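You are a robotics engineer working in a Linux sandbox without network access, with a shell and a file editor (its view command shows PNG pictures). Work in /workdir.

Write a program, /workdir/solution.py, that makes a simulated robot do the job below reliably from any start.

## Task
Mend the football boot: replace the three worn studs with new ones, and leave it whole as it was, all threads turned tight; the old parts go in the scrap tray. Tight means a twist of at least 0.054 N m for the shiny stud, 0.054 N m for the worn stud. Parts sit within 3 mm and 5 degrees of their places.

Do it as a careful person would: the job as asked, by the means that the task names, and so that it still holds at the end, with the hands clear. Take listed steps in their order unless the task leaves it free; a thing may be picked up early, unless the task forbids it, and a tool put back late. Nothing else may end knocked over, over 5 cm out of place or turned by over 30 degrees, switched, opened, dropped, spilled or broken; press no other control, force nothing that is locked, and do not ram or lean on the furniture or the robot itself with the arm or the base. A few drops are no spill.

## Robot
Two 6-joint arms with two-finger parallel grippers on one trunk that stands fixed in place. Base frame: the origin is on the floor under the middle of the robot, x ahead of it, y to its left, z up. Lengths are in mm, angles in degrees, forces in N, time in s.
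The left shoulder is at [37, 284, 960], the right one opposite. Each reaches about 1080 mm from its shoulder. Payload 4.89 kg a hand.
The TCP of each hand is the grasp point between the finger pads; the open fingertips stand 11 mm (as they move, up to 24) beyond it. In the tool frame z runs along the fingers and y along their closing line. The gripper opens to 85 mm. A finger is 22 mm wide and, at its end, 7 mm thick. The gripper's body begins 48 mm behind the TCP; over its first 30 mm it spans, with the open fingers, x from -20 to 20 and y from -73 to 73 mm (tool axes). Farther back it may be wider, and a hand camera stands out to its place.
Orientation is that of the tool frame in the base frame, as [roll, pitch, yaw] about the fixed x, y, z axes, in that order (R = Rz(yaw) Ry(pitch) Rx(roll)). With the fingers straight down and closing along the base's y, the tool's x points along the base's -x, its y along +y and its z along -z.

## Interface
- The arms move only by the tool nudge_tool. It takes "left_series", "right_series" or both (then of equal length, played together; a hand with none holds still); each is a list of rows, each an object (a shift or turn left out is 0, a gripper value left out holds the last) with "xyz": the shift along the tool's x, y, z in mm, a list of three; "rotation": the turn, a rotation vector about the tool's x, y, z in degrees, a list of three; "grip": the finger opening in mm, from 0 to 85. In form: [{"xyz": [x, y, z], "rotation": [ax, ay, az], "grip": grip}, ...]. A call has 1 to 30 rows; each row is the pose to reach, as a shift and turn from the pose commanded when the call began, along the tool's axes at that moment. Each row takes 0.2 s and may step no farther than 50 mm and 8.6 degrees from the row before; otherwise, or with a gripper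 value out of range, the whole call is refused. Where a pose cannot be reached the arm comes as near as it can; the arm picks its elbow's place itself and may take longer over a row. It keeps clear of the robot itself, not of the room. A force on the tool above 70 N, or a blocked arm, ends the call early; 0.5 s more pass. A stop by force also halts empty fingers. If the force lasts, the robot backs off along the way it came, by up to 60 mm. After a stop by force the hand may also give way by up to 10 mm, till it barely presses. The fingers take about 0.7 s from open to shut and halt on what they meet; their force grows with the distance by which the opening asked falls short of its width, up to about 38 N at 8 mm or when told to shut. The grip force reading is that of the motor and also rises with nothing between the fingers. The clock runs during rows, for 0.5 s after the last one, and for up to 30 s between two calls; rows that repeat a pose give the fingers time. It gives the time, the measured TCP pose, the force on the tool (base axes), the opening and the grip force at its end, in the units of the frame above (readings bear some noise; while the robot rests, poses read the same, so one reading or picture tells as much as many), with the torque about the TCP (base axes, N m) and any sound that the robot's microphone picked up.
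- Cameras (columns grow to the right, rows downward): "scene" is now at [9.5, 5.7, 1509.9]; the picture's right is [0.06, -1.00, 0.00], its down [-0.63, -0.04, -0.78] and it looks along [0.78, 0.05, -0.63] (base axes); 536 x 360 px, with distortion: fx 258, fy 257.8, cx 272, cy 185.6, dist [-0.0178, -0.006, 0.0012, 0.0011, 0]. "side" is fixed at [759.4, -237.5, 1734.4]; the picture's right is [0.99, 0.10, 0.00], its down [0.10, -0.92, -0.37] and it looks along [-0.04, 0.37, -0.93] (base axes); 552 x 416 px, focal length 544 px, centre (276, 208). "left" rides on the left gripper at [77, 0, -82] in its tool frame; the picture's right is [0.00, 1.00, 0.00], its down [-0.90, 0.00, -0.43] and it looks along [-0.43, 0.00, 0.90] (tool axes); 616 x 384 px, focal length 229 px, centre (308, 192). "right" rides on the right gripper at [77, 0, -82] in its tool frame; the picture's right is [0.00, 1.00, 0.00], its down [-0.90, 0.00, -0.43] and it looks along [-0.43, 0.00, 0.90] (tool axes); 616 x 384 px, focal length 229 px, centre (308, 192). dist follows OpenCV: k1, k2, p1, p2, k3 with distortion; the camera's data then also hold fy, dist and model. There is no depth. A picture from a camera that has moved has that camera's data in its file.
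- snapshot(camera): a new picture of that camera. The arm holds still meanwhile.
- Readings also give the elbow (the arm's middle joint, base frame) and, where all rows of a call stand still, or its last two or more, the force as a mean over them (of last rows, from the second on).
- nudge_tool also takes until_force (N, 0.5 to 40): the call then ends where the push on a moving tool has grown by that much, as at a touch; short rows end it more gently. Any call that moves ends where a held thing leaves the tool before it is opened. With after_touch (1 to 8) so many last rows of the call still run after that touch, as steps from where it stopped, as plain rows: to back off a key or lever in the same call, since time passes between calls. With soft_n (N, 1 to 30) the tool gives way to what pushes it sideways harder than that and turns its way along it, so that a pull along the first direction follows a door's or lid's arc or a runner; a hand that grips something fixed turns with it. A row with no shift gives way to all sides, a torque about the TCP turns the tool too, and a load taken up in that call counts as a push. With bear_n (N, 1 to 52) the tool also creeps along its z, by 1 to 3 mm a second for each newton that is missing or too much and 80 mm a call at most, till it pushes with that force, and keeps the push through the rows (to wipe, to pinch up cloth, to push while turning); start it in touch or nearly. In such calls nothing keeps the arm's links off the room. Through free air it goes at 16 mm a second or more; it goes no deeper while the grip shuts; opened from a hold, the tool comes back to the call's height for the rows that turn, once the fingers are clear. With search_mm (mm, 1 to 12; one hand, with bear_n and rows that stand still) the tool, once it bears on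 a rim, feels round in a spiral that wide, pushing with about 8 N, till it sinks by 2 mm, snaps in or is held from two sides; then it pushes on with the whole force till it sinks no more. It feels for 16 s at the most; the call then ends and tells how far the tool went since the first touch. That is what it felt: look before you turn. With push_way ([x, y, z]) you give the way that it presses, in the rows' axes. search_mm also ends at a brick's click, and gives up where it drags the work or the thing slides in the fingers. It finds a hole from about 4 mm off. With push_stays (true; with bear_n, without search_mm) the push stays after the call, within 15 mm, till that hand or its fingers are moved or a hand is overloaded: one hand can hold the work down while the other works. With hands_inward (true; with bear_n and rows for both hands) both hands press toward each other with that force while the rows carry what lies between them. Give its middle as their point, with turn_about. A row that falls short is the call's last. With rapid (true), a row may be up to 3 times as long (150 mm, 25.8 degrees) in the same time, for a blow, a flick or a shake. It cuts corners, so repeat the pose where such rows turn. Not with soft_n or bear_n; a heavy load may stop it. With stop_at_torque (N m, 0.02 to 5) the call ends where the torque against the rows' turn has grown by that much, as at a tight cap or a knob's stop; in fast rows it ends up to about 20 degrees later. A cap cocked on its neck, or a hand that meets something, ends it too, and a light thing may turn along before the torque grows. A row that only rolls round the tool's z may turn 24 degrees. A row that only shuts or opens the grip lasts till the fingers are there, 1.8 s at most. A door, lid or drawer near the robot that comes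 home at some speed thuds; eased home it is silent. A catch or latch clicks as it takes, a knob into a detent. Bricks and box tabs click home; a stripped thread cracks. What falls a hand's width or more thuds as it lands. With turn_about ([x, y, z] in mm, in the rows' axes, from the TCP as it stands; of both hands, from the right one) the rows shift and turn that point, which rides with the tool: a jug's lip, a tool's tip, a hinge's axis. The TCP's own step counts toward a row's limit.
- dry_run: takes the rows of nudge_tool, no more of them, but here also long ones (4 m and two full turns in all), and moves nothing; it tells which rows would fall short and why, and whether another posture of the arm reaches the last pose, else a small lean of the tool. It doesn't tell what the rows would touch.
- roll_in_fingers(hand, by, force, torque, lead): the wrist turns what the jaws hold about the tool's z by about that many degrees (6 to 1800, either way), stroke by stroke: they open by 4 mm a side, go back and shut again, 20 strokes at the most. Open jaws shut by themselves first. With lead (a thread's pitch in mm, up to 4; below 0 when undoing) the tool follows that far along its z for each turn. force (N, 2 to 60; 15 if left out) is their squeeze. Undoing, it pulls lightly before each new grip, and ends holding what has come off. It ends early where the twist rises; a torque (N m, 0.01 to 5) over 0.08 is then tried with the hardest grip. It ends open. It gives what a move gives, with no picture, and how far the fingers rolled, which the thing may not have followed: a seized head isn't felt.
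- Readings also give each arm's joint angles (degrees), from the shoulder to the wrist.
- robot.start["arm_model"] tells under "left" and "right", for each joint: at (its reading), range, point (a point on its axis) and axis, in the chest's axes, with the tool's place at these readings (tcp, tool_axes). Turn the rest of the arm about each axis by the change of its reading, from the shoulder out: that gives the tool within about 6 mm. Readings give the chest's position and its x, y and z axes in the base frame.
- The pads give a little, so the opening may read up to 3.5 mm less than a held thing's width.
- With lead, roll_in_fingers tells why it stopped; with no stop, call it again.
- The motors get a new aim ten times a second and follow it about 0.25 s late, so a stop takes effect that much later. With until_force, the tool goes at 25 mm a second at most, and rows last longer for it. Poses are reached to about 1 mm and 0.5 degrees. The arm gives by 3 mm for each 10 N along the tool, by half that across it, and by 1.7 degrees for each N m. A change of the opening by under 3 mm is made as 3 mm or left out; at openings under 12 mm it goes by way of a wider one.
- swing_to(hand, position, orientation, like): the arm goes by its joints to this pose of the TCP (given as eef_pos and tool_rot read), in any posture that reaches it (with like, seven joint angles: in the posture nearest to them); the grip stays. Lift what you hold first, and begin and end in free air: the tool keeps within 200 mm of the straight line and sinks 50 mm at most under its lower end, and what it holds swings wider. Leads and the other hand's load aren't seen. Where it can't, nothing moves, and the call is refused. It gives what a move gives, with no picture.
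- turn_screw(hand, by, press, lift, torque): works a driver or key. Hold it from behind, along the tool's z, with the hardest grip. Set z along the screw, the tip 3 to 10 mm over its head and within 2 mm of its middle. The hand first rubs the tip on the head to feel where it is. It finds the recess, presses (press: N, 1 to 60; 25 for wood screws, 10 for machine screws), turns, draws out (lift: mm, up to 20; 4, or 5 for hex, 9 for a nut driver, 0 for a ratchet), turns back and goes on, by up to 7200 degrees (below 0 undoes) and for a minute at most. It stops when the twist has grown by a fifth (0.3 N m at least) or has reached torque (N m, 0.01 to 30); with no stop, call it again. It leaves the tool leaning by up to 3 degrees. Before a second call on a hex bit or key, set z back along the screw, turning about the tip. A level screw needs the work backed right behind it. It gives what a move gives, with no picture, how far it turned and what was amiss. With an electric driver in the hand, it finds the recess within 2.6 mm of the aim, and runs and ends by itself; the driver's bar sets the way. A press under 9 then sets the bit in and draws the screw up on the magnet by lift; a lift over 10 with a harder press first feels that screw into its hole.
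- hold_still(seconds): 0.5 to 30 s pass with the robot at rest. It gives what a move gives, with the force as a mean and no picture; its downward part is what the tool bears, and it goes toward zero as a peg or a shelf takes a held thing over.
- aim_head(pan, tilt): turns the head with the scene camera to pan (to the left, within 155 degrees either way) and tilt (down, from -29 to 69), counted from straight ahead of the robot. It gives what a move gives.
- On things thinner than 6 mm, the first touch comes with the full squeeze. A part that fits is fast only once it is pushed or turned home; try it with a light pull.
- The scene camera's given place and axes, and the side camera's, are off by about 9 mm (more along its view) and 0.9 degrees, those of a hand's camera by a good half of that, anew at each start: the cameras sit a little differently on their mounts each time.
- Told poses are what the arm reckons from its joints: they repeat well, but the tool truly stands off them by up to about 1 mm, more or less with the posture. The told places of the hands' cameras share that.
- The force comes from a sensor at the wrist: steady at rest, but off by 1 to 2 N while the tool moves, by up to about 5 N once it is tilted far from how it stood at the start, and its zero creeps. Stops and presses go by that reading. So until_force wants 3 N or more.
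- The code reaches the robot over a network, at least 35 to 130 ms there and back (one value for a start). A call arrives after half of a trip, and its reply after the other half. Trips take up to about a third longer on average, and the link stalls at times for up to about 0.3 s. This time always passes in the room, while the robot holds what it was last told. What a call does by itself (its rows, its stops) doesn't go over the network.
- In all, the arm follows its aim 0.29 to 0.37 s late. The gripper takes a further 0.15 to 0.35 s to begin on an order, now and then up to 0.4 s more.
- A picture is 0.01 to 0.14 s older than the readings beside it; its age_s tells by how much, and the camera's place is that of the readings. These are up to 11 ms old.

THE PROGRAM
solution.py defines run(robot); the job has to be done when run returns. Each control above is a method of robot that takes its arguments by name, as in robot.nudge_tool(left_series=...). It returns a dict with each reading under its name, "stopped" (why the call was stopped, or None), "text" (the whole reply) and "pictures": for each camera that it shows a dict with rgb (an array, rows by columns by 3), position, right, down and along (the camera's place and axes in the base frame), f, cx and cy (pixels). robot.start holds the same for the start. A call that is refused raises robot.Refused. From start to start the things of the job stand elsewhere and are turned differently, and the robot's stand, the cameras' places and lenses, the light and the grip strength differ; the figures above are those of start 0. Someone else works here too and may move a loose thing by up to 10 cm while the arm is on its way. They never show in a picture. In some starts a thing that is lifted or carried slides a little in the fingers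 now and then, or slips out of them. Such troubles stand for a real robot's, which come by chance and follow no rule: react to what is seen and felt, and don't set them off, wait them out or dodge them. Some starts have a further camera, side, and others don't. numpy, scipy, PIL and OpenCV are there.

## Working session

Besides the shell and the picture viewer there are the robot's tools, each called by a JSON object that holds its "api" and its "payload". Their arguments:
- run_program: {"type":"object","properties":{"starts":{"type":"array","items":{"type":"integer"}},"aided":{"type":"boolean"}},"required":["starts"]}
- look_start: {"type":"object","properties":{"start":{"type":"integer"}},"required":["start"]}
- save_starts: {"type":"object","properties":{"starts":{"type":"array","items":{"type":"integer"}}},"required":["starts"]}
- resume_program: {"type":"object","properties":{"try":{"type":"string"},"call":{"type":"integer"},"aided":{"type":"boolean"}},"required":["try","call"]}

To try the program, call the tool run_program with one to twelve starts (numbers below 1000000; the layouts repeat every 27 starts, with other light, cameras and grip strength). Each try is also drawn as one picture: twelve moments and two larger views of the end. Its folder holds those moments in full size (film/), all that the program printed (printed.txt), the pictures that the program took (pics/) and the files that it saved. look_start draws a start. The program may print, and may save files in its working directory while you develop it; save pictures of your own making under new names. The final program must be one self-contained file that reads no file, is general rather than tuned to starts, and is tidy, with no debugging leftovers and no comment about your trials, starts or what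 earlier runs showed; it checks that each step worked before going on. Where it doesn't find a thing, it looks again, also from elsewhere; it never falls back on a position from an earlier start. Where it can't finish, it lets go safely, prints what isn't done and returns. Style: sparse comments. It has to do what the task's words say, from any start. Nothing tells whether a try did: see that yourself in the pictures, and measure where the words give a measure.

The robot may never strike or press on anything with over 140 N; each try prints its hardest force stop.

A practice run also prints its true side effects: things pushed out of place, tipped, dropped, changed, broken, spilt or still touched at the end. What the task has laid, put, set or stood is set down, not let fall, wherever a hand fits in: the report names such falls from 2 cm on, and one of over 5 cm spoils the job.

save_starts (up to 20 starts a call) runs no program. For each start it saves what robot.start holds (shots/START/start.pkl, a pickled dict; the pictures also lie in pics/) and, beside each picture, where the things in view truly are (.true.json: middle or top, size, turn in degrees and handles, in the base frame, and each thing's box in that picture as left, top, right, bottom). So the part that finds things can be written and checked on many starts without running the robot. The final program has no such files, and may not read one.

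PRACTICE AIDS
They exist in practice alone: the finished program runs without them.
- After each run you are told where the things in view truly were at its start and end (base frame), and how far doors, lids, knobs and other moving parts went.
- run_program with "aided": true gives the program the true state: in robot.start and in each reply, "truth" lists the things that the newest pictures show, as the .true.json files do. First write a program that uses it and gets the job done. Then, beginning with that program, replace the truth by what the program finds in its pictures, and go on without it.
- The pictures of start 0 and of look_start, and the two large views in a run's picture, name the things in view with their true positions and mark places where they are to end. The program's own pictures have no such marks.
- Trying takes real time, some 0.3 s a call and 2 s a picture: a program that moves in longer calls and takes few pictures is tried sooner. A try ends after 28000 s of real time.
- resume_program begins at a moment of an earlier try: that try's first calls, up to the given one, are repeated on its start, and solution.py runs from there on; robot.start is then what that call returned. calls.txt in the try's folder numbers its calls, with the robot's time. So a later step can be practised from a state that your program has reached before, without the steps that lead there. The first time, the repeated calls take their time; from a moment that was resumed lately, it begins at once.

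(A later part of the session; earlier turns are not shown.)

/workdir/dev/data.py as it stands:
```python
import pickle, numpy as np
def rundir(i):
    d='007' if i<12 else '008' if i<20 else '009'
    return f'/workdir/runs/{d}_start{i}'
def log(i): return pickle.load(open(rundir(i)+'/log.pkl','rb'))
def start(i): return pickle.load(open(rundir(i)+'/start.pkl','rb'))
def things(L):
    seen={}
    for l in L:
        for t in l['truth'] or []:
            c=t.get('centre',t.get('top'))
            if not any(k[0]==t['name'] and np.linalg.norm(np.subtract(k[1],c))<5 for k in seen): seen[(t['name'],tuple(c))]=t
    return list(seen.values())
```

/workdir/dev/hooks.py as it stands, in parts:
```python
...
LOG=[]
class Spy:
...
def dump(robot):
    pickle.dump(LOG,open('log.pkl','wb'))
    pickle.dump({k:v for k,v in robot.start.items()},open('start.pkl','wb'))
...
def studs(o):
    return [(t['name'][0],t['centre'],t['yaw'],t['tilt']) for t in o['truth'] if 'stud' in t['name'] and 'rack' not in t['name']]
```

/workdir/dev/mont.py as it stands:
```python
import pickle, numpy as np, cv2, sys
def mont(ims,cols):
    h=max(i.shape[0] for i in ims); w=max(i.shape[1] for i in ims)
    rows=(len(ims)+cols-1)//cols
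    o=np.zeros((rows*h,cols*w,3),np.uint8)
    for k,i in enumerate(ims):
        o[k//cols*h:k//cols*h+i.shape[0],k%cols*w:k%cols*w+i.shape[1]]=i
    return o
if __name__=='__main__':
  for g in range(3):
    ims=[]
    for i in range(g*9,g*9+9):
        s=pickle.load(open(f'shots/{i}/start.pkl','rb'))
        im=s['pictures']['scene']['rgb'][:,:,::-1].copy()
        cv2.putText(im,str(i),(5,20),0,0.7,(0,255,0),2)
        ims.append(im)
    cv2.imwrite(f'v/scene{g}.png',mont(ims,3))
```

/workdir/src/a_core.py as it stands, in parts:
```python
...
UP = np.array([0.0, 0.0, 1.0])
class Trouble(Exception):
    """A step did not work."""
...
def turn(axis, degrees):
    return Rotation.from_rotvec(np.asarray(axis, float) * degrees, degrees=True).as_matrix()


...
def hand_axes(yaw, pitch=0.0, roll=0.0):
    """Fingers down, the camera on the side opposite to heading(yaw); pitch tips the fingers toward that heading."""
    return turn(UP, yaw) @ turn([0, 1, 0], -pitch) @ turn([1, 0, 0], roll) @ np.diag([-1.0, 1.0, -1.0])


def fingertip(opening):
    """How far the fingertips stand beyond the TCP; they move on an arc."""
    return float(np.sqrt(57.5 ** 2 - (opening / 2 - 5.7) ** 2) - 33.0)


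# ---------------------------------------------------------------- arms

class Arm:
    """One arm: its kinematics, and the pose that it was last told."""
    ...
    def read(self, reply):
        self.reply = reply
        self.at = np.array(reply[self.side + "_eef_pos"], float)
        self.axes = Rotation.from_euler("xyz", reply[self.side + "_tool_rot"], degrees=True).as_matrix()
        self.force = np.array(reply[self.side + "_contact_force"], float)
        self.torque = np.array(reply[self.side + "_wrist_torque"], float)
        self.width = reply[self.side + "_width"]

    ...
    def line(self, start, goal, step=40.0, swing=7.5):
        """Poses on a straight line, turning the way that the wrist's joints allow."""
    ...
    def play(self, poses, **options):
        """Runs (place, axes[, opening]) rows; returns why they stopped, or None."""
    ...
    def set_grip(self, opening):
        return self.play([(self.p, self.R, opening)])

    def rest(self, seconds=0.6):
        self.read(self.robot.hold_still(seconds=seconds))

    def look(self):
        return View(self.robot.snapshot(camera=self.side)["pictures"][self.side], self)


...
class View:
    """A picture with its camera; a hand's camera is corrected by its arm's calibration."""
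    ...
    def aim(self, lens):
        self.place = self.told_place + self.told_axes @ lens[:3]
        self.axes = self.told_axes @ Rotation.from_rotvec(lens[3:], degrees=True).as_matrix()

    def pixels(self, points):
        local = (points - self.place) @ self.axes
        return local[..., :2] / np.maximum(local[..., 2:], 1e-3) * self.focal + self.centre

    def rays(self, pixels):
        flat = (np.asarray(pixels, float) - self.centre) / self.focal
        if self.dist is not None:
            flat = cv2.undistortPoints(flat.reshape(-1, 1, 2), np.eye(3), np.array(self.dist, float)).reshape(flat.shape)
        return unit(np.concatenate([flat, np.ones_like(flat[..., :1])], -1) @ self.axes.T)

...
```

View /workdir/v/m.png

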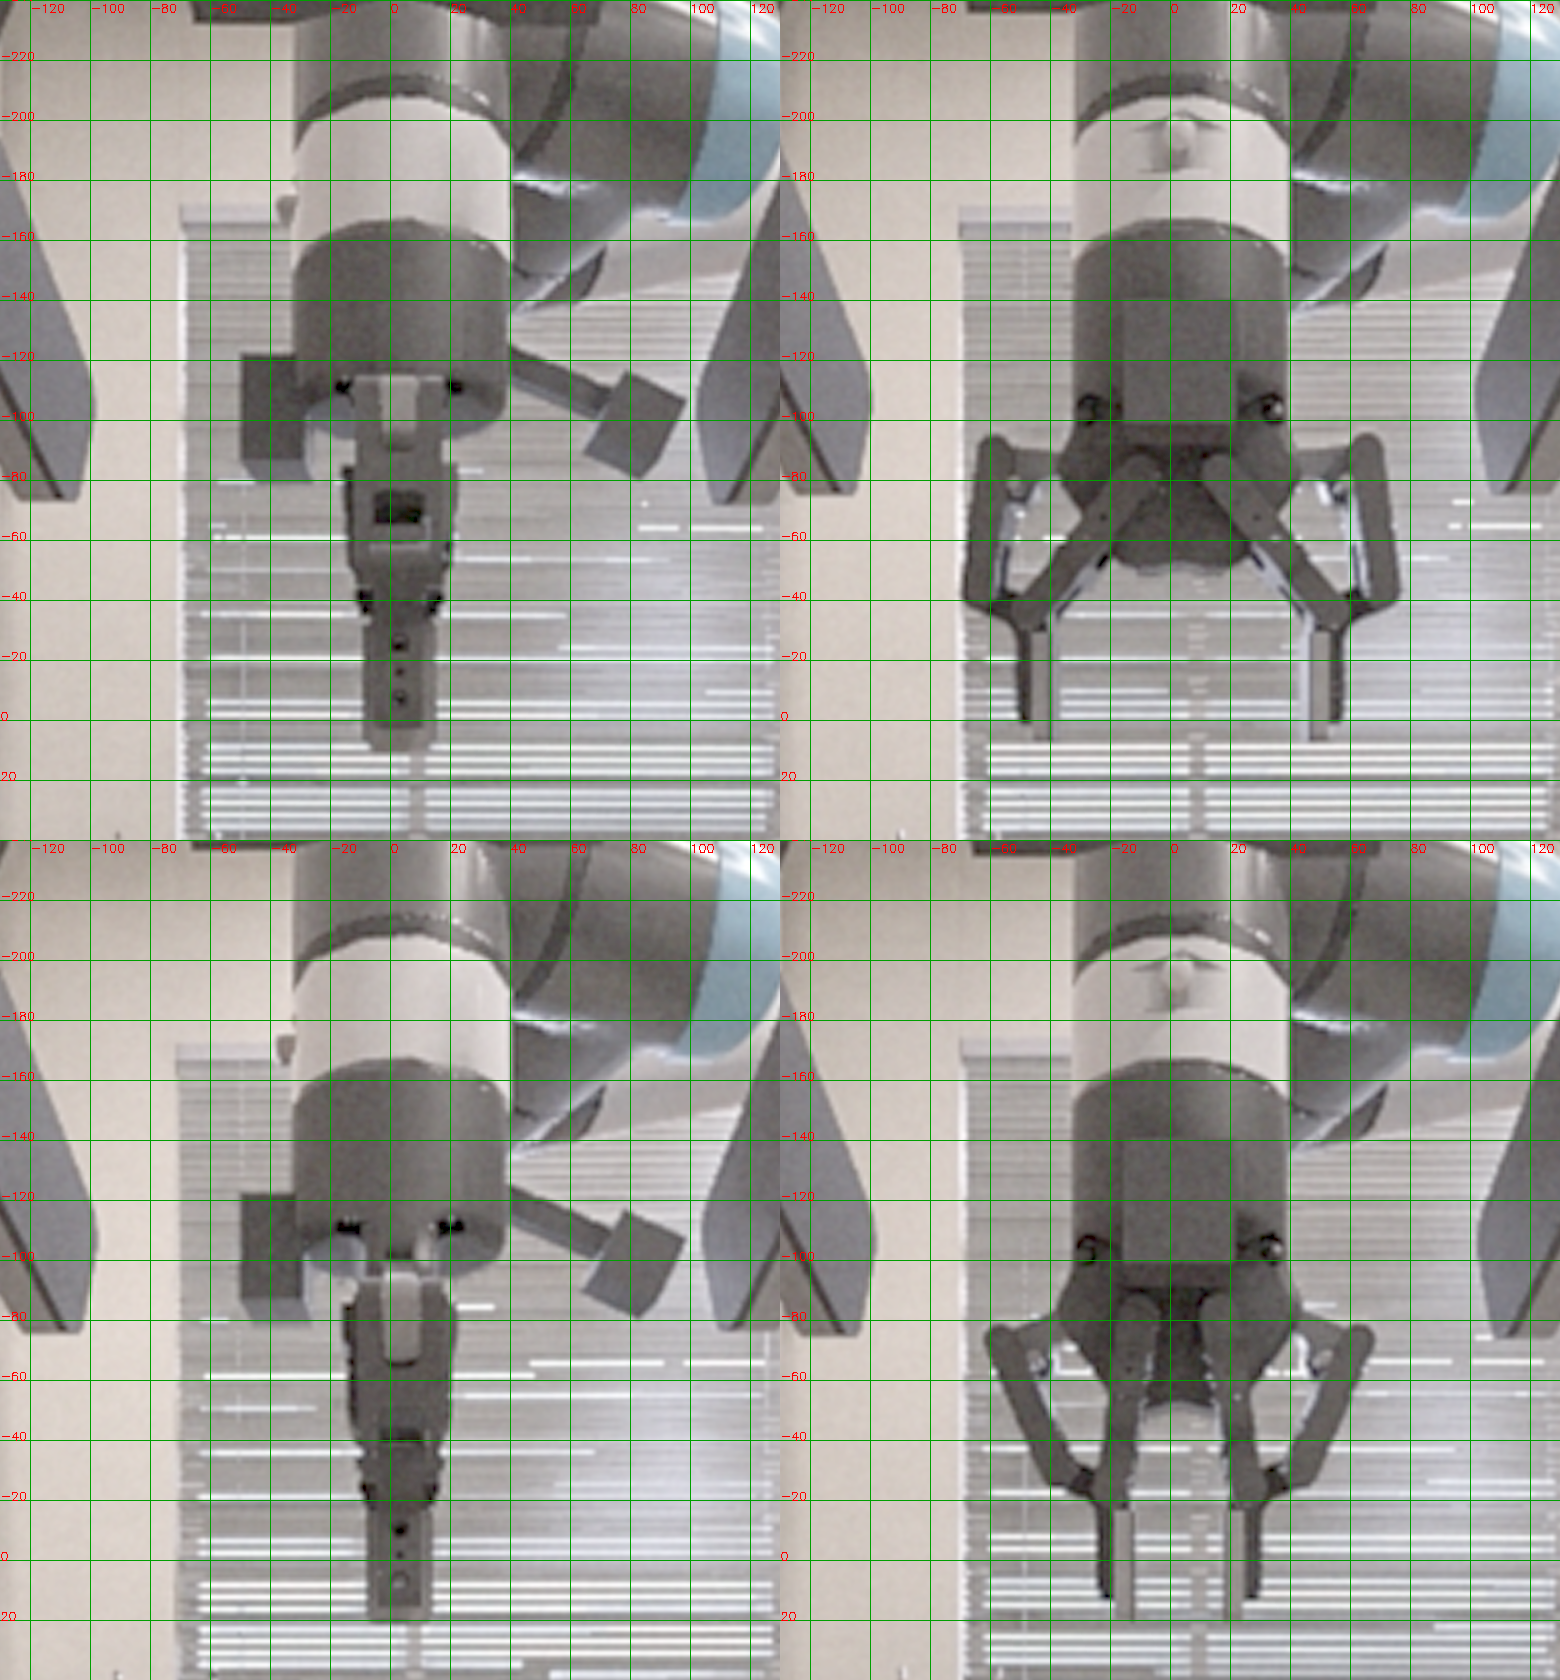

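```bash
cd /workdir; cat > dev/e8.py <<'E'

def run(robot):
    robot = Spy(robot); a = Arm(robot,'right')
    def tr():
        a.look(); return [s[1:] for s in studs(LOG[-1]) if s[0]=='w'][:1]
    def short(): return '%s %s F%s T%s w%s %s'%(a.at,a.reply['right_tool_rot'],a.force,a.torque,a.width,' | '.join(l for l in a.reply['text'].split('\n') if not l.startswith(('time','left_','right_','chest','head pan','right joints','left joints')))[:60])
    R0=hand_axes(169.3); tip=np.array([716.2,-5.8,902.]); L=934.6-902
    a.set_grip(10)
    for dx,tilt in [(0,0),(3,0),(4,0),(5,0),(6.5,0),(0,5),(0,10),(0,15),(0,22)]:
        R=turn([0,1,0],tilt)@R0
        def pose(h,az=0):
            Q=turn(UP,az)@R
            return (tip+[dx,0,h]-Q[:,2]*L,Q)
        a.play(a.line((a.p,a.R),pose(6))+[pose(6)]*2)
        st=a.play([pose(6-i) for i in range(1,10)],until_force=4); a.rest(0.6)
        h=(a.at+a.axes[:,2]*L-tip)[2]
        print('---',dx,tilt,'h %.1f'%h,bool(st),short(),tr())
        a.play([pose(h-0.5,-5*i) for i in range(1,9)]); a.rest(.6); print('   turned',short(),tr())
        a.play([pose(h+1,-40),pose(h+2,-40)]); a.rest(.6); print('   pulled',short(),tr())
        a.play([pose(h,-40)]+[pose(h,-40+5*i) for i in range(1,13)]); 
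        st=a.play([pose(h+i,20) for i in range(1,9)],until_force=6); print('   lifted',bool(st),short(),tr())
        if st: break
        a.play([pose(8,20-5*i) for i in range(1,5)])
    dump(robot)
E
cat src/a_core.py dev/hooks.py dev/e8.py > solution.py
```

```text
(no output)
```

{"api": "resume_program", "payload": {"try": "004_start0", "call": 14, "aided": true}}

```text
start 0: the program ran to its end; ended at 370 s after 127 calls; force stops 0; side effects: worn0 is still touched; picture: runs/013_start0/film.png
truly, at the start (base frame, mm): shiny stud middle [826.0, -146.0, 749.0], turned -169.0 degrees; shiny stud middle [716.0, 35.0, 909.0], turned 0.0 degrees; shiny stud middle [831.0, -14.0, 909.0], turned 0.0 degrees; shiny stud middle [860.0, -143.0, 749.0], turned 176.0 degrees; shiny stud middle [819.0, -56.0, 751.0], turned 109.0 degrees; shiny stud middle [891.0, 41.0, 909.0], turned 0.0 degrees; worn stud middle [716.0, -6.0, 906.0], turned 0.0 degrees; worn stud middle [831.0, 44.0, 906.0], turned 0.0 degrees; worn stud middle [891.0, -13.0, 906.0], turned 0.0 degrees; scrap tray top [818.0, 155.0, 745.0], turned 0.0 degrees; navy cream jar middle [673.0, 263.0, 761.0], turned -90.0 degrees
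truly, at the end (base frame, mm): shiny stud middle [826.0, -146.0, 749.0], turned -169.0 degrees; shiny stud middle [716.0, 36.0, 909.0], turned 0.0 degrees; shiny stud middle [831.0, -14.0, 909.0], turned 0.0 degrees; shiny stud middle [860.0, -143.0, 749.0], turned 176.0 degrees; shiny stud middle [817.0, -56.0, 750.0], turned 73.0 degrees; shiny stud middle [891.0, 41.0, 909.0], turned 0.0 degrees; worn stud middle [718.0, -5.0, 916.0], turned 139.0 degrees; worn stud middle [831.0, 44.0, 906.0], turned 0.0 degrees; worn stud middle [891.0, -13.0, 906.0], turned 0.0 degrees; scrap tray top [818.0, 155.0, 745.0], turned 0.0 degrees; football boot middle [818.0, 15.0, 822.0], turned 0.0 degrees; stud rack middle [818.0, -105.0, 751.0], turned 0.0 degrees; scrap tray middle [818.0, 155.0, 754.0], turned 0.0 degrees; black cream jar middle [752.0, -236.0, 769.0], turned 0.0 degrees; brown cream jar middle [674.0, -236.0, 769.0], turned 0.0 degrees; dauber brush middle [818.0, -233.0, 787.0], turned -90.0 degrees
-51.0] F[ 0.2 -0.3  3.2] T[0.05 0.03 0.  ] w16.0  [([723.0, -6.0, 911.0], 99.0, 0)]
   pulled [723.1  -5.8 937. ] [-179.7, 0.2, -50.9] F[-0.2 -0.4 -0.1] T[ 0.05 -0.04 -0.02] w16.0  [([723.0, -6.0, 913.0], 99.0, 0)]
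   lifted False [722.9  -5.6 942.7] [-179.8, 0.2, 9.2] F[ 0.  -0.2 -0.1] T[ 0.03 -0.01 -0.02] w16.0  [([723.0, -5.0, 919.0], 159.0, 0)]
--- 0 5 h 0.2 True [719.2  -6.  934.7] [178.9, 5.0, -10.9] F[-0.2 -0.2  0.3] T[ 0.01 -0.03 -0.01] w16.0  [([716.0, -6.0, 911.0], 139.0, 0)]
   turned [718.4  -7.9 934.6] [179.1, 5.2, -50.7] F[-0.7 -0.7  0.3] T[-0.01  0.   -0.01] w16.0  [([716.0, -6.0, 911.0], 99.0, 0)]
   pulled [718.4  -7.9 934.6] [179.1, 5.1, -50.7] F[-0.4  0.1 -5.9] T[-0.05 -0.02  0.  ] w16.0  [([716.0, -6.0, 911.0], 99.0, 0)]
   lifted False [719.1  -5.  942.6] [179.2, 4.7, 9.0] F[-0.4 -0.5 -0.2] T[ 0.08 -0.07 -0.03] w16.0  [([716.0, -6.0, 919.0], 159.0, 0)]
--- 0 10 h 0.5 True [721.8  -6.2 934.6] [178.3, 9.8, -10.8] F[ 0.1 -0.3  0.3] T[0.04 0.   0.02] w16.0  [([716.0, -6.0, 911.0], 139.0, 0)]
   turned [720.4  -9.7 934.5] [178.3, 9.8, -50.7] F[-2.  -1.2  0. ] T[-0.07 -0.05  0.02] w16.0  [([716.0, -6.0, 911.0], 99.0, 0)]
   pulled [720.4  -9.6 934.5] [178.1, 9.8, -50.7] F[-3.6 -3.2 -2.9] T[-0.09 -0.03  0.04] w16.0  [([716.0, -6.0, 911.0], 99.0, 0)]
   lifted False [721.7  -3.5 942.6] [177.9, 9.9, 9.0] F[ 0.3 -0.5 -0.2] T[ 0.08  0.03 -0.04] w16.0  [([716.0, -5.0, 919.0], 159.0, 0)]
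--- 0 15 h 0.7 True [724.2  -6.  934.2] [177.2, 14.7, -11.0] F[-2.  -2.1  0.9] T[0.04 0.03 0.01] w16.0  [([716.0, -5.0, 911.0], 139.0, 0)]
   turned [722.1 -10.9 934.3] [176.9, 14.7, -51.1] F[-4.5 -1.8  0. ] T[-0.04  0.06  0.07] w16.0  [([716.0, -5.0, 911.0], 100.0, 0)]
   pulled [722.1 -10.9 934.3] [176.9, 14.7, -51.1] F[-3.  -1.  -3.9] T[-0.02  0.02  0.04] w16.0  [([716.0, -5.0, 911.0], 100.0, 0)]
   lifted False [724.7  -2.1 942.7] [177.0, 14.9, 8.9] F[-0.7 -0.3 -0.3] T[ 0.05 -0.09  0.  ] w16.0  [([717.0, -4.0, 919.0], 160.0, 0)]
--- 0 22 h 2.7 True [727.5  -5.2 934.8] [175.7, 22.0, -11.5] F[-6.4 -1.9  0.4] T[ 0.07  0.09 -0.06] w16.0  [([716.0, -5.0, 911.0], 139.0, 0)]
   turned [724.2 -13.1 934.6] [176.3, 21.4, -51.3] F[-7.6  0.4  1.3] T[-0.03  0.15  0.11] w16.0  [([716.0, -5.0, 911.0], 100.0, 0)]
   pulled [724.2 -13.1 934.6] [176.2, 21.4, -51.3] F[-8.2  1.3 -2.4] T[-0.04  0.17  0.12] w16.0  [([716.0, -5.0, 911.0], 100.0, 0)]
   lifted False [729.2  -1.2 943.2] [175.6, 21.1, 8.4] F[ 0.5 -0.4 -0.5] T[ 0.05  0.08 -0.03] w16.0  [([718.0, -5.0, 919.0], 159.0, 1)]
```

```bash
cd /workdir; cut -c1-220 runs/013_start0/printed.txt
```

```text
--- 0 0 h -0.3 True [716.2  -5.7 934.3] [180.0, 0.1, -10.7] F[ 0.1 -0.1  0.6] T[ 0.02 -0.02  0.  ] w16.0  [([716.0, -6.0, 911.0], 139.0, 0)]
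   turned [716.3  -5.6 934.2] [-180.0, 0.2, -50.5] F[0.1 0.1 0.2] T[ 0.   -0.03  0.02] w16.0  [([716.0, -6.0, 911.0], 100.0, 0)]
   pulled [716.3  -5.6 934.3] [-180.0, 0.2, -50.5] F[-0.6  0.2 -5.8] T[-0.03 -0.06  0.  ] w16.0  [([716.0, -6.0, 911.0], 100.0, 0)]
   lifted False [716.1  -5.9 943. ] [-179.9, 0.0, 9.3] F[-0.1 -0.2 -0.1] T[ 0.03 -0.03  0.  ] w16.0  [([716.0, -6.0, 919.0], 159.0, 0)]
--- 3 0 h 0.6 True [718.8  -5.4 935.2] [-179.9, 0.0, -10.6] F[-0.2  0.1  0.4] T[-0.03 -0.03 -0.01] w16.0  [([719.0, -5.0, 911.0], 139.0, 0)]
   turned [719.   -6.2 935.1] [180.0, -0.2, -50.9] F[ 0.1 -0.2  2.9] T[ 0.05 -0.01  0.  ] w16.0  [([719.0, -6.0, 911.0], 99.0, 0)]
   pulled [719.1  -6.2 937.2] [180.0, -0.2, -50.8] F[-0.4  0.1 -0.4] T[-0.01 -0.05  0.  ] w16.0  [([719.0, -6.0, 913.0], 99.0, 0)]
   lifted False [719.8  -6.5 942.6] [179.8, -0.2, 9.2] F[ 0.1 -0.1 -0.2] T[ 0.04  0.01 -0.02] w16.0  [([720.0, -6.0, 919.0], 159.0, 0)]
--- 4 0 h 0.6 True [720.6  -6.4 935.2] [179.9, -0.2, -10.5] F[-0.5 -0.4  0.6] T[ 0.07 -0.08  0.  ] w16.0  [([721.0, -6.0, 911.0], 140.0, 0)]
   turned [720.   -4.9 935.1] [179.9, 0.0, -51.0] F[-0.2 -0.3  3. ] T[ 0.05 -0.07  0.  ] w16.0  [([720.0, -5.0, 911.0], 99.0, 0)]
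   pulled [720.   -5.8 937.1] [179.9, 0.0, -50.9] F[-0.4 -0.2 -0.2] T[ 0.03 -0.06 -0.04] w16.0  [([720.0, -6.0, 913.0], 99.0, 0)]
   lifted False [719.5  -5.3 942.8] [-179.9, 0.0, 8.9] F[-0.2 -0.1  0.2] T[ 0.02 -0.05 -0.03] w16.0  [([720.0, -5.0, 919.0], 159.0, 0)]
--- 5 0 h 0.7 True [720.6  -5.  935.3] [-179.9, 0.0, -10.8] F[-0.4 -0.4  0.5] T[ 0.07 -0.06  0.  ] w16.0  [([721.0, -5.0, 911.0], 139.0, 0)]
   turned [721.9  -6.1 935.2] [179.9, -0.1, -51.0] F[-0.4  0.3  3. ] T[-0.04 -0.04  0.  ] w16.0  [([722.0, -6.0, 911.0], 99.0, 0)]
   pulled [721.7  -6.3 937.1] [179.9, 0.0, -50.9] F[ 0.2 -0.2  0.2] T[ 0.02  0.02 -0.01] w16.0  [([722.0, -6.0, 913.0], 99.0, 0)]
   lifted False [721.9  -6.4 943. ] [179.8, -0.1, 8.9] F[ 0.  -0.3  0. ] T[ 0.05  0.   -0.02] w16.0  [([722.0, -6.0, 919.0], 159.0, 0)]
--- 6.5 0 h 0.4 True [722.6  -6.1 935. ] [179.8, 0.1, -10.7] F[-0.2 -0.4  0.6] T[ 0.06 -0.05 -0.01] w16.0  [([723.0, -6.0, 911.0], 139.0, 0)]
   turned [722.4  -5.9 935. ] [-179.7, 0.2, -51.0] F[ 0.2 -0.3  3.2] T[0.05 0.03 0.  ] w16.0  [([723.0, -6.0, 911.0], 99.0, 0)]
   pulled [723.1  -5.8 937. ] [-179.7, 0.2, -50.9] F[-0.2 -0.4 -0.1] T[ 0.05 -0.04 -0.02] w16.0  [([723.0, -6.0, 913.0], 99.0, 0)]
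   lifted False [722.9  -5.6 942.7] [-179.8, 0.2, 9.2] F[ 0.  -0.2 -0.1] T[ 0.03 -0.01 -0.02] w16.0  [([723.0, -5.0, 919.0], 159.0, 0)]
--- 0 5 h 0.2 True [719.2  -6.  934.7] [178.9, 5.0, -10.9] F[-0.2 -0.2  0.3] T[ 0.01 -0.03 -0.01] w16.0  [([716.0, -6.0, 911.0], 139.0, 0)]
   turned [718.4  -7.9 934.6] [179.1, 5.2, -50.7] F[-0.7 -0.7  0.3] T[-0.01  0.   -0.01] w16.0  [([716.0, -6.0, 911.0], 99.0, 0)]
   pulled [718.4  -7.9 934.6] [179.1, 5.1, -50.7] F[-0.4  0.1 -5.9] T[-0.05 -0.02  0.  ] w16.0  [([716.0, -6.0, 911.0], 99.0, 0)]
   lifted False [719.1  -5.  942.6] [179.2, 4.7, 9.0] F[-0.4 -0.5 -0.2] T[ 0.08 -0.07 -0.03] w16.0  [([716.0, -6.0, 919.0], 159.0, 0)]
--- 0 10 h 0.5 True [721.8  -6.2 934.6] [178.3, 9.8, -10.8] F[ 0.1 -0.3  0.3] T[0.04 0.   0.02] w16.0  [([716.0, -6.0, 911.0], 139.0, 0)]
   turned [720.4  -9.7 934.5] [178.3, 9.8, -50.7] F[-2.  -1.2  0. ] T[-0.07 -0.05  0.02] w16.0  [([716.0, -6.0, 911.0], 99.0, 0)]
   pulled [720.4  -9.6 934.5] [178.1, 9.8, -50.7] F[-3.6 -3.2 -2.9] T[-0.09 -0.03  0.04] w16.0  [([716.0, -6.0, 911.0], 99.0, 0)]
   lifted False [721.7  -3.5 942.6] [177.9, 9.9, 9.0] F[ 0.3 -0.5 -0.2] T[ 0.08  0.03 -0.04] w16.0  [([716.0, -5.0, 919.0], 159.0, 0)]
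--- 0 15 h 0.7 True [724.2  -6.  934.2] [177.2, 14.7, -11.0] F[-2.  -2.1  0.9] T[0.04 0.03 0.01] w16.0  [([716.0, -5.0, 911.0], 139.0, 0)]
   turned [722.1 -10.9 934.3] [176.9, 14.7, -51.1] F[-4.5 -1.8  0. ] T[-0.04  0.06  0.07] w16.0  [([716.0, -5.0, 911.0], 100.0, 0)]
   pulled [722.1 -10.9 934.3] [176.9, 14.7, -51.1] F[-3.  -1.  -3.9] T[-0.02  0.02  0.04] w16.0  [([716.0, -5.0, 911.0], 100.0, 0)]
   lifted False [724.7  -2.1 942.7] [177.0, 14.9, 8.9] F[-0.7 -0.3 -0.3] T[ 0.05 -0.09  0.  ] w16.0  [([717.0, -4.0, 919.0], 160.0, 0)]
--- 0 22 h 2.7 True [727.5  -5.2 934.8] [175.7, 22.0, -11.5] F[-6.4 -1.9  0.4] T[ 0.07  0.09 -0.06] w16.0  [([716.0, -5.0, 911.0], 139.0, 0)]
   turned [724.2 -13.1 934.6] [176.3, 21.4, -51.3] F[-7.6  0.4  1.3] T[-0.03  0.15  0.11] w16.0  [([716.0, -5.0, 911.0], 100.0, 0)]
   pulled [724.2 -13.1 934.6] [176.2, 21.4, -51.3] F[-8.2  1.3 -2.4] T[-0.04  0.17  0.12] w16.0  [([716.0, -5.0, 911.0], 100.0, 0)]
   lifted False [729.2  -1.2 943.2] [175.6, 21.1, 8.4] F[ 0.5 -0.4 -0.5] T[ 0.05  0.08 -0.03] w16.0  [([718.0, -5.0, 919.0], 159.0, 1)]
```

```bash
cd /workdir; cat > dev/crops.py <<'E'
import sys; sys.path.insert(0,'dev'); sys.path.insert(0,'src')
from a_core import *
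import data, pickle
from mont import mont
L=pickle.load(open('runs/003_start0/log.pkl','rb'))
ims=[]
for i,l in enumerate(L):
    v=View(l['pic'])
    for t in l['truth']:
        if t['name']=='shiny stud' and t['centre'][2]<800:
            c=np.array(t['centre']); d=np.linalg.norm(c-v.place)
            if d>230: continue
            px=v.pixels(c); r=26*229/d
            M=np.array([[2*r/240,0,px[0]-r],[0,2*r/240,px[1]-r]])
            im=cv2.warpAffine(v.rgb[:,:,::-1],M,(240,240),flags=cv2.INTER_CUBIC|cv2.WARP_INVERSE_MAP)
            cv2.putText(im,f'{i} d{d:.0f}',(3,14),0,0.5,(0,255,0),1); ims.append(im)
cv2.imwrite('v/m.png',mont(ims[:24],6))
E
python dev/crops.py
```

```text
(no output)
```

View /workdir/v/m.png

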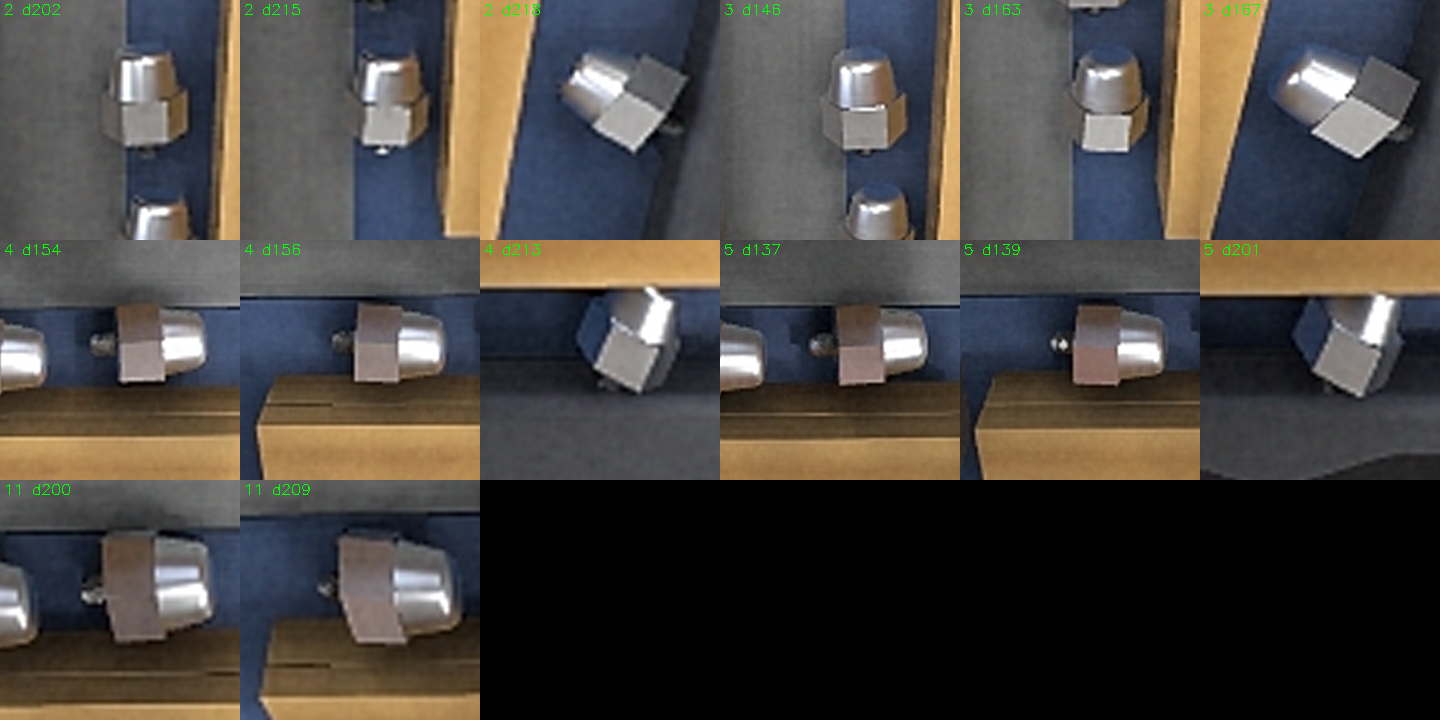

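```bash
cd /workdir; cat > src/b_calib.py <<'E'


def features(view):
    grey = cv2.createCLAHE(2.0, (6, 4)).apply(cv2.cvtColor(view.rgb, cv2.COLOR_RGB2GRAY))
    spots, marks = cv2.SIFT_create(contrastThreshold=0.02, enable_precise_upscale=True).detectAndCompute(
        grey, view.open_area().astype(np.uint8))
    spots = np.array([s.pt for s in spots])
    marks = np.sqrt(marks / marks.sum(1, keepdims=True))
    return spots, marks


def crossing(places, rays):
    """Where pairs of rays come nearest, and by what angle they miss each other."""
    gap = places[1] - places[0]
    normal = np.cross(rays[0], rays[1])
    sine = np.maximum(np.linalg.norm(normal, axis=-1), 1e-6)
    far = [np.sum(np.cross(gap, rays[1 - k]) * normal, -1) / sine ** 2 for k in (0, 1)]
    miss = np.sum(gap * normal, -1) / sine / np.hypot(far[0], far[1])
    return places[0] + rays[0] * far[0][..., None], miss, np.minimum(*far), sine


def calibrate(arm, views):
    """Finds how the hand's camera sits on its mount, from spots that the views share. Returns those spots."""
    found = [features(v) for v in views]
    pairs = []
    for i, j in itertools.combinations(range(len(views)), 2):
        alike = found[i][1] @ found[j][1].T
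        best = alike.argmax(1)
        apart = np.sqrt(np.maximum(2 - 2 * np.sort(alike, 1)[:, -2:], 1e-9))
        good = np.flatnonzero((apart[:, 1] < 0.85 * apart[:, 0]) & (alike.argmax(0)[best] == np.arange(len(best))))
        pairs.append((views[i], views[j], found[i][0][good], found[j][0][best[good]]))

    def meet(lens):
        for v in views:
            v.aim(lens)
        parts = [crossing((a.place, b.place), (a.rays(pa), b.rays(pb))) for a, b, pa, pb in pairs if len(pa)]
        return [np.concatenate(column) for column in zip(*parts)]

    lens, focal = arm.lens, views[0].focal[0]
    for gate in (10.0, 3.0, 1.2):
        spots, miss, far, sine = meet(lens)
        keep = (np.abs(miss) * focal < gate) & (far > 80) & (far < 900) & (sine > 0.1)
        if keep.sum() < 60:
            raise Trouble("too little texture to calibrate the %s camera" % arm.side)
        lens = least_squares(lambda x: np.r_[meet(x)[1][keep] * focal, x * 0.02], lens,
                             loss="cauchy", f_scale=gate / 3).x
    arm.lens, arm.calibrated = lens, True
    spots, miss, _, sine = meet(lens)
    return spots[keep & (sine > 0.25)]
E
python - <<'E'
import re
s=open('src/a_core.py').read()
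s+='''
    def open_area(self):
        """Marks the pixels that the hand's own fingers leave free."""
        free = np.ones(self.rgb.shape[:2], np.uint8)
        if self.arm:
            p, R = self.tool
            for box in finger_boxes(self.opening, 3.0):
                corners = np.array(list(itertools.product(*box)))
                outline = cv2.convexHull(np.clip(self.pixels(p + corners @ R.T), -3000, 3000).astype(np.int32))
                cv2.fillConvexPoly(free, outline, 0)
        return free > 0
'''
s=s.replace('''# ---------------------------------------------------------------- arms
''','''def finger_boxes(opening, margin=0.0):
    """The fingers and the gripper's body as boxes (x, y, z spans) in the tool's frame."""
    tip, half = fingertip(opening), opening / 2
    boxes = [((-18, 18), (-40, 40), (-92, -48))]
    for x, y, z in (((-11, 11), (half, half + 7), (tip - 38, tip)),
                    ((-11, 11), (half + 7, half + 12), (tip - 38, tip - 7)),
                    ((-13, 13), (half, half + 28), (tip - 52, tip - 40)),
                    ((-17, 17), (half - 4, min(half + 36, 73)), (-62, tip - 52)),
                    ((-17, 17), (half - 4, min(half + 50, 73)), (-92, -62))):
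        boxes += [(x, y, z), (x, (-y[1], -y[0]), z)]
    return np.array(boxes, float) + [-margin, margin]


# ---------------------------------------------------------------- arms
''')
open('src/a_core.py','w').write(s)
E
cat > dev/lib.py <<'E'
import sys, glob, pickle, time
sys.path.insert(0,'/workdir/dev')
import data
from mont import mont
for _f in sorted(glob.glob('/workdir/src/*.py')): exec(compile(open(_f).read(),_f,'exec'))
np.set_printoptions(precision=2,suppress=True,linewidth=170)
class FakeRobot:
    def __init__(s,st): s.start=st
def views_of(L,st,side='right',arm=None):
    arm=arm or Arm(FakeRobot(st),side); out=[]
    for l in L:
        if l['cam']!=side: continue
        arm.read(l['state']); v=View(l['pic'],arm); v.truth=l['truth']; v.tag=l['tag']; out.append(v)
    return arm,out
def load(i,cal=True):
    L=data.log(i); st=data.start(i); arm,V=views_of(L,st)
    if cal:
        arm.lens=pickle.load(open('/workdir/dev/lens.pkl','rb'))[i]
        for v in V: v.aim(arm.lens)
    return arm,V,data.things(L),st
E
cat > dev/t_cal.py <<'E'
from lib import *
out={}
for i in range(27):
    arm,V,T,st=load(i,False)
    t=time.time()
    s=calibrate(arm,[v for v in V if v.tag=='cal']); l1=arm.lens.copy(); t1=time.time()-t
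    arm.lens=np.zeros(6); s2=calibrate(arm,[v for v in V if v.tag=='rack']); l2=arm.lens.copy()
    arm.lens=np.zeros(6); s3=calibrate(arm,V); l3=arm.lens.copy()
    out[i]=l3
    print(i,len(s),len(s2),len(s3),l3,l1-l3,l2-l3,'%.1f'%t1)
pickle.dump(out,open('/workdir/dev/lens.pkl','wb'))
E
python dev/t_cal.py
```

```text
0 79 255 702 [-4.73  1.74 -1.88 -0.63 -0.34  0.31] [  1.68 -22.5   79.75  -0.01  -0.02   0.01] [-0.28  1.35 -0.62  0.19  0.04  0.09] 1.2
1 184 331 1064 [-3.24 -2.69  2.57 -0.32  0.67  0.13] [-0.03  0.98 -3.03 -0.02 -0.08  0.13] [ 0.08 -0.   -0.19 -0.03  0.01 -0.09] 1.2
2 134 187 710 [ 1.37 -3.77  5.79  0.21 -0.11  0.23] [ 0.12  2.33 -8.64 -0.01 -0.02  0.02] [-0.56 -0.39  0.27 -0.05  0.1   0.04] 0.8
3 158 280 968 [ 2.12 -8.32  2.41 -0.07 -0.29 -0.15] [ 0.26  0.8  -8.24 -0.17 -0.05  0.06] [ 0.17 -0.08 -0.63 -0.08  0.   -0.12] 1.0
4 130 209 770 [ 1.54 -0.18  2.25  0.57  0.18  0.18] [-0.09 -0.44  0.19 -0.1  -0.04  0.06] [ 1.02  0.46  0.79  0.15 -0.2   0.02] 0.9
5 84 225 641 [ 5.73  4.2   7.99  0.32  0.51 -0.19] [ -1.41   4.31 -15.89  -0.04   0.18   0.06] [ 0.18 -0.21  0.67  0.08 -0.02 -0.06] 1.5
6 117 213 747 [ 0.53 -1.29  9.15  0.13  0.27  0.02] [ -0.25   4.33 -14.17   0.    -0.01   0.02] [ 0.4  -0.73 -0.3  -0.06 -0.07 -0.14] 0.9
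7 137 297 895 [ 1.53  1.93 -4.97  0.38  0.59 -0.16] [-1.09 -0.29  1.53 -0.02  0.14 -0.06] [-0.27  0.13  1.1   0.12  0.04  0.08] 1.0
8 193 324 1023 [-4.76  3.42  7.4   0.15 -0.24  0.35] [ -0.37   5.86 -14.68   0.14   0.01  -0.03] [ 0.3  -0.28 -1.48 -0.16 -0.07 -0.05] 1.6
9 188 373 1186 [-5.04 -4.28 20.15 -0.04 -0.42  0.06] [ 0.46 -1.55  8.62  0.06 -0.13  0.21] [ 0.24 -0.71 -3.17 -0.35 -0.02 -0.25] 1.2
10 137 327 993 [-4.58 -0.73  2.55 -0.44  0.22  0.07] [-0.04  0.38 -1.96 -0.02 -0.01  0.02] [-0.26 -0.59 -0.82 -0.2   0.07 -0.07] 1.3
11 132 261 779 [ 3.94  6.26  1.96 -0.28  0.24 -0.34] [  0.22   4.61 -12.85   0.08  -0.05   0.12] [-1.29  1.13  0.29  0.27  0.25  0.13] 0.9
12 154 341 1027 [-1.58 -4.15 11.21 -0.21 -0.04 -0.1 ] [ -0.59   3.71 -13.94  -0.    -0.03   0.21] [ 0.34  0.38  0.22  0.1  -0.08  0.03] 1.0
13 224 323 1221 [ 1.65  0.36 -7.68 -0.15 -0.13 -0.13] [ 0.45 -0.02 -1.05 -0.08 -0.17  0.27] [ 0.02 -0.83  0.55 -0.14  0.05 -0.16] 1.2
14 236 393 1364 [ 0.18 -3.23  3.52  0.44  0.15 -0.22] [ -0.09   2.73 -11.73  -0.04  -0.02   0.06] [ 0.05 -1.07  0.48 -0.17  0.01 -0.09] 1.2
15 105 250 712 [-0.32 -2.47  6.   -0.46  0.08  0.09] [  2.05   3.84 -17.46  -0.12  -0.18  -0.08] [ 0.23  0.18 -0.28  0.07 -0.05 -0.01] 1.4
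16 154 335 999 [-1.44 -0.19  2.15  0.53 -0.03 -0.71] [ -0.91   5.52 -18.35   0.07   0.12  -0.1 ] [-0.54 -0.93 -0.87 -0.27  0.1   0.07] 1.2
17 124 277 796 [-3.66 -3.83 -3.12  0.34 -0.1   0.56] [ 0.08 -1.41  3.54 -0.12 -0.06  0.17] [-0.17  0.8  -0.42  0.07  0.05 -0.03] 1.1
18 116 202 703 [-3.27 -0.14 -2.54  0.35 -0.32  0.1 ] [ 0.51 -0.17 -1.14 -0.06 -0.03 -0.09] [-0.97 -1.72  0.33 -0.27  0.21 -0.07] 1.1
19 203 270 1135 [-1.75  3.38  5.33 -0.21  0.17 -0.17] [ 0.   -0.49  3.43  0.06 -0.03  0.1 ] [-0.13  0.43 -0.53  0.02  0.05 -0.08] 1.2
20 170 300 935 [ 0.54  3.09 -2.92  0.1   0.35 -0.15] [-0.4   1.12 -6.47 -0.06  0.09 -0.05] [-0.27 -0.07 -0.6  -0.03  0.06 -0.  ] 1.1
21 228 362 1300 [0.54 2.11 2.22 0.43 0.12 0.27] [  0.3    5.17 -19.08  -0.07  -0.07   0.08] [ 0.48 -0.54  0.43 -0.06 -0.07 -0.14] 1.1
22 173 315 1055 [-5.47 -2.13  3.56 -0.35  0.2  -0.11] [-0.18  0.57 -2.58 -0.03  0.05 -0.08] [ 0.04 -0.97  0.19 -0.17 -0.   -0.04] 1.5
23 150 337 1013 [ 0.53  2.27  8.74 -0.21  0.22  0.29] [ 0.21  2.34 -9.02 -0.07 -0.06  0.07] [-0.05 -1.34  0.51 -0.14  0.02 -0.03] 1.1
24 104 278 727 [-2.17  0.18  5.64 -0.26  0.1   0.51] [-1.53  1.55 -7.73 -0.08  0.15  0.01] [ 0.04 -0.63  2.03  0.14 -0.01  0.01] 1.1
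25 219 335 1252 [-1.63 -1.83  2.89  0.17 -0.29 -0.05] [ -0.6    5.91 -17.79   0.1    0.07  -0.04] [ 0.55 -0.47  1.12 -0.   -0.11 -0.05] 1.4
26 153 239 881 [ 0.61 -0.2   4.4   0.21 -0.26  0.11] [ 0.17 -0.16 -1.54 -0.09 -0.02 -0.03] [-0.3  -0.48 -0.19 -0.09  0.1  -0.14] 1.0
```

```bash
cd /workdir/dev; cat > t_fing.py <<'E'
from lib import *
ims=[]
for i in (0,9,13):
    arm,V,T,st=load(i)
    S=np.array([v.rgb for v in V]).astype(np.float32)
    m=S.mean(0)
    im=(255*(m/255)**0.6).astype(np.uint8)[200:384,140:480,::-1]
    z=5
    im=cv2.resize(im,None,fx=z,fy=z,interpolation=cv2.INTER_CUBIC)
    v=V[0]; p,R=v.tool
    for box in finger_boxes(v.opening)[1:5]:
        c=np.array(list(itertools.product(*box))); px=(v.pixels(p+c@R.T)-[140,200]+0.5)*z
        for a,b in itertools.combinations(range(8),2):
            if (c[a]!=c[b]).sum()==1: cv2.line(im,tuple(px[a].astype(int)),tuple(px[b].astype(int)),(0,255,0),1)
    ims.append(im[:640])
    print(v.opening, arm.lens, v.focal, v.centre)
cv2.imwrite('/workdir/v/m.png',mont(ims,1))
E
python t_fing.py
```

```text
85.2 [-4.73  1.74 -1.88 -0.63 -0.34  0.31] [229.2 229.2] [307.5 191.5]
85.2 [-5.04 -4.28 20.15 -0.04 -0.42  0.06] [229.2 229.2] [307.5 191.5]
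85.1 [ 1.65  0.36 -7.68 -0.15 -0.13 -0.13] [229.2 229.2] [307.5 191.5]
```

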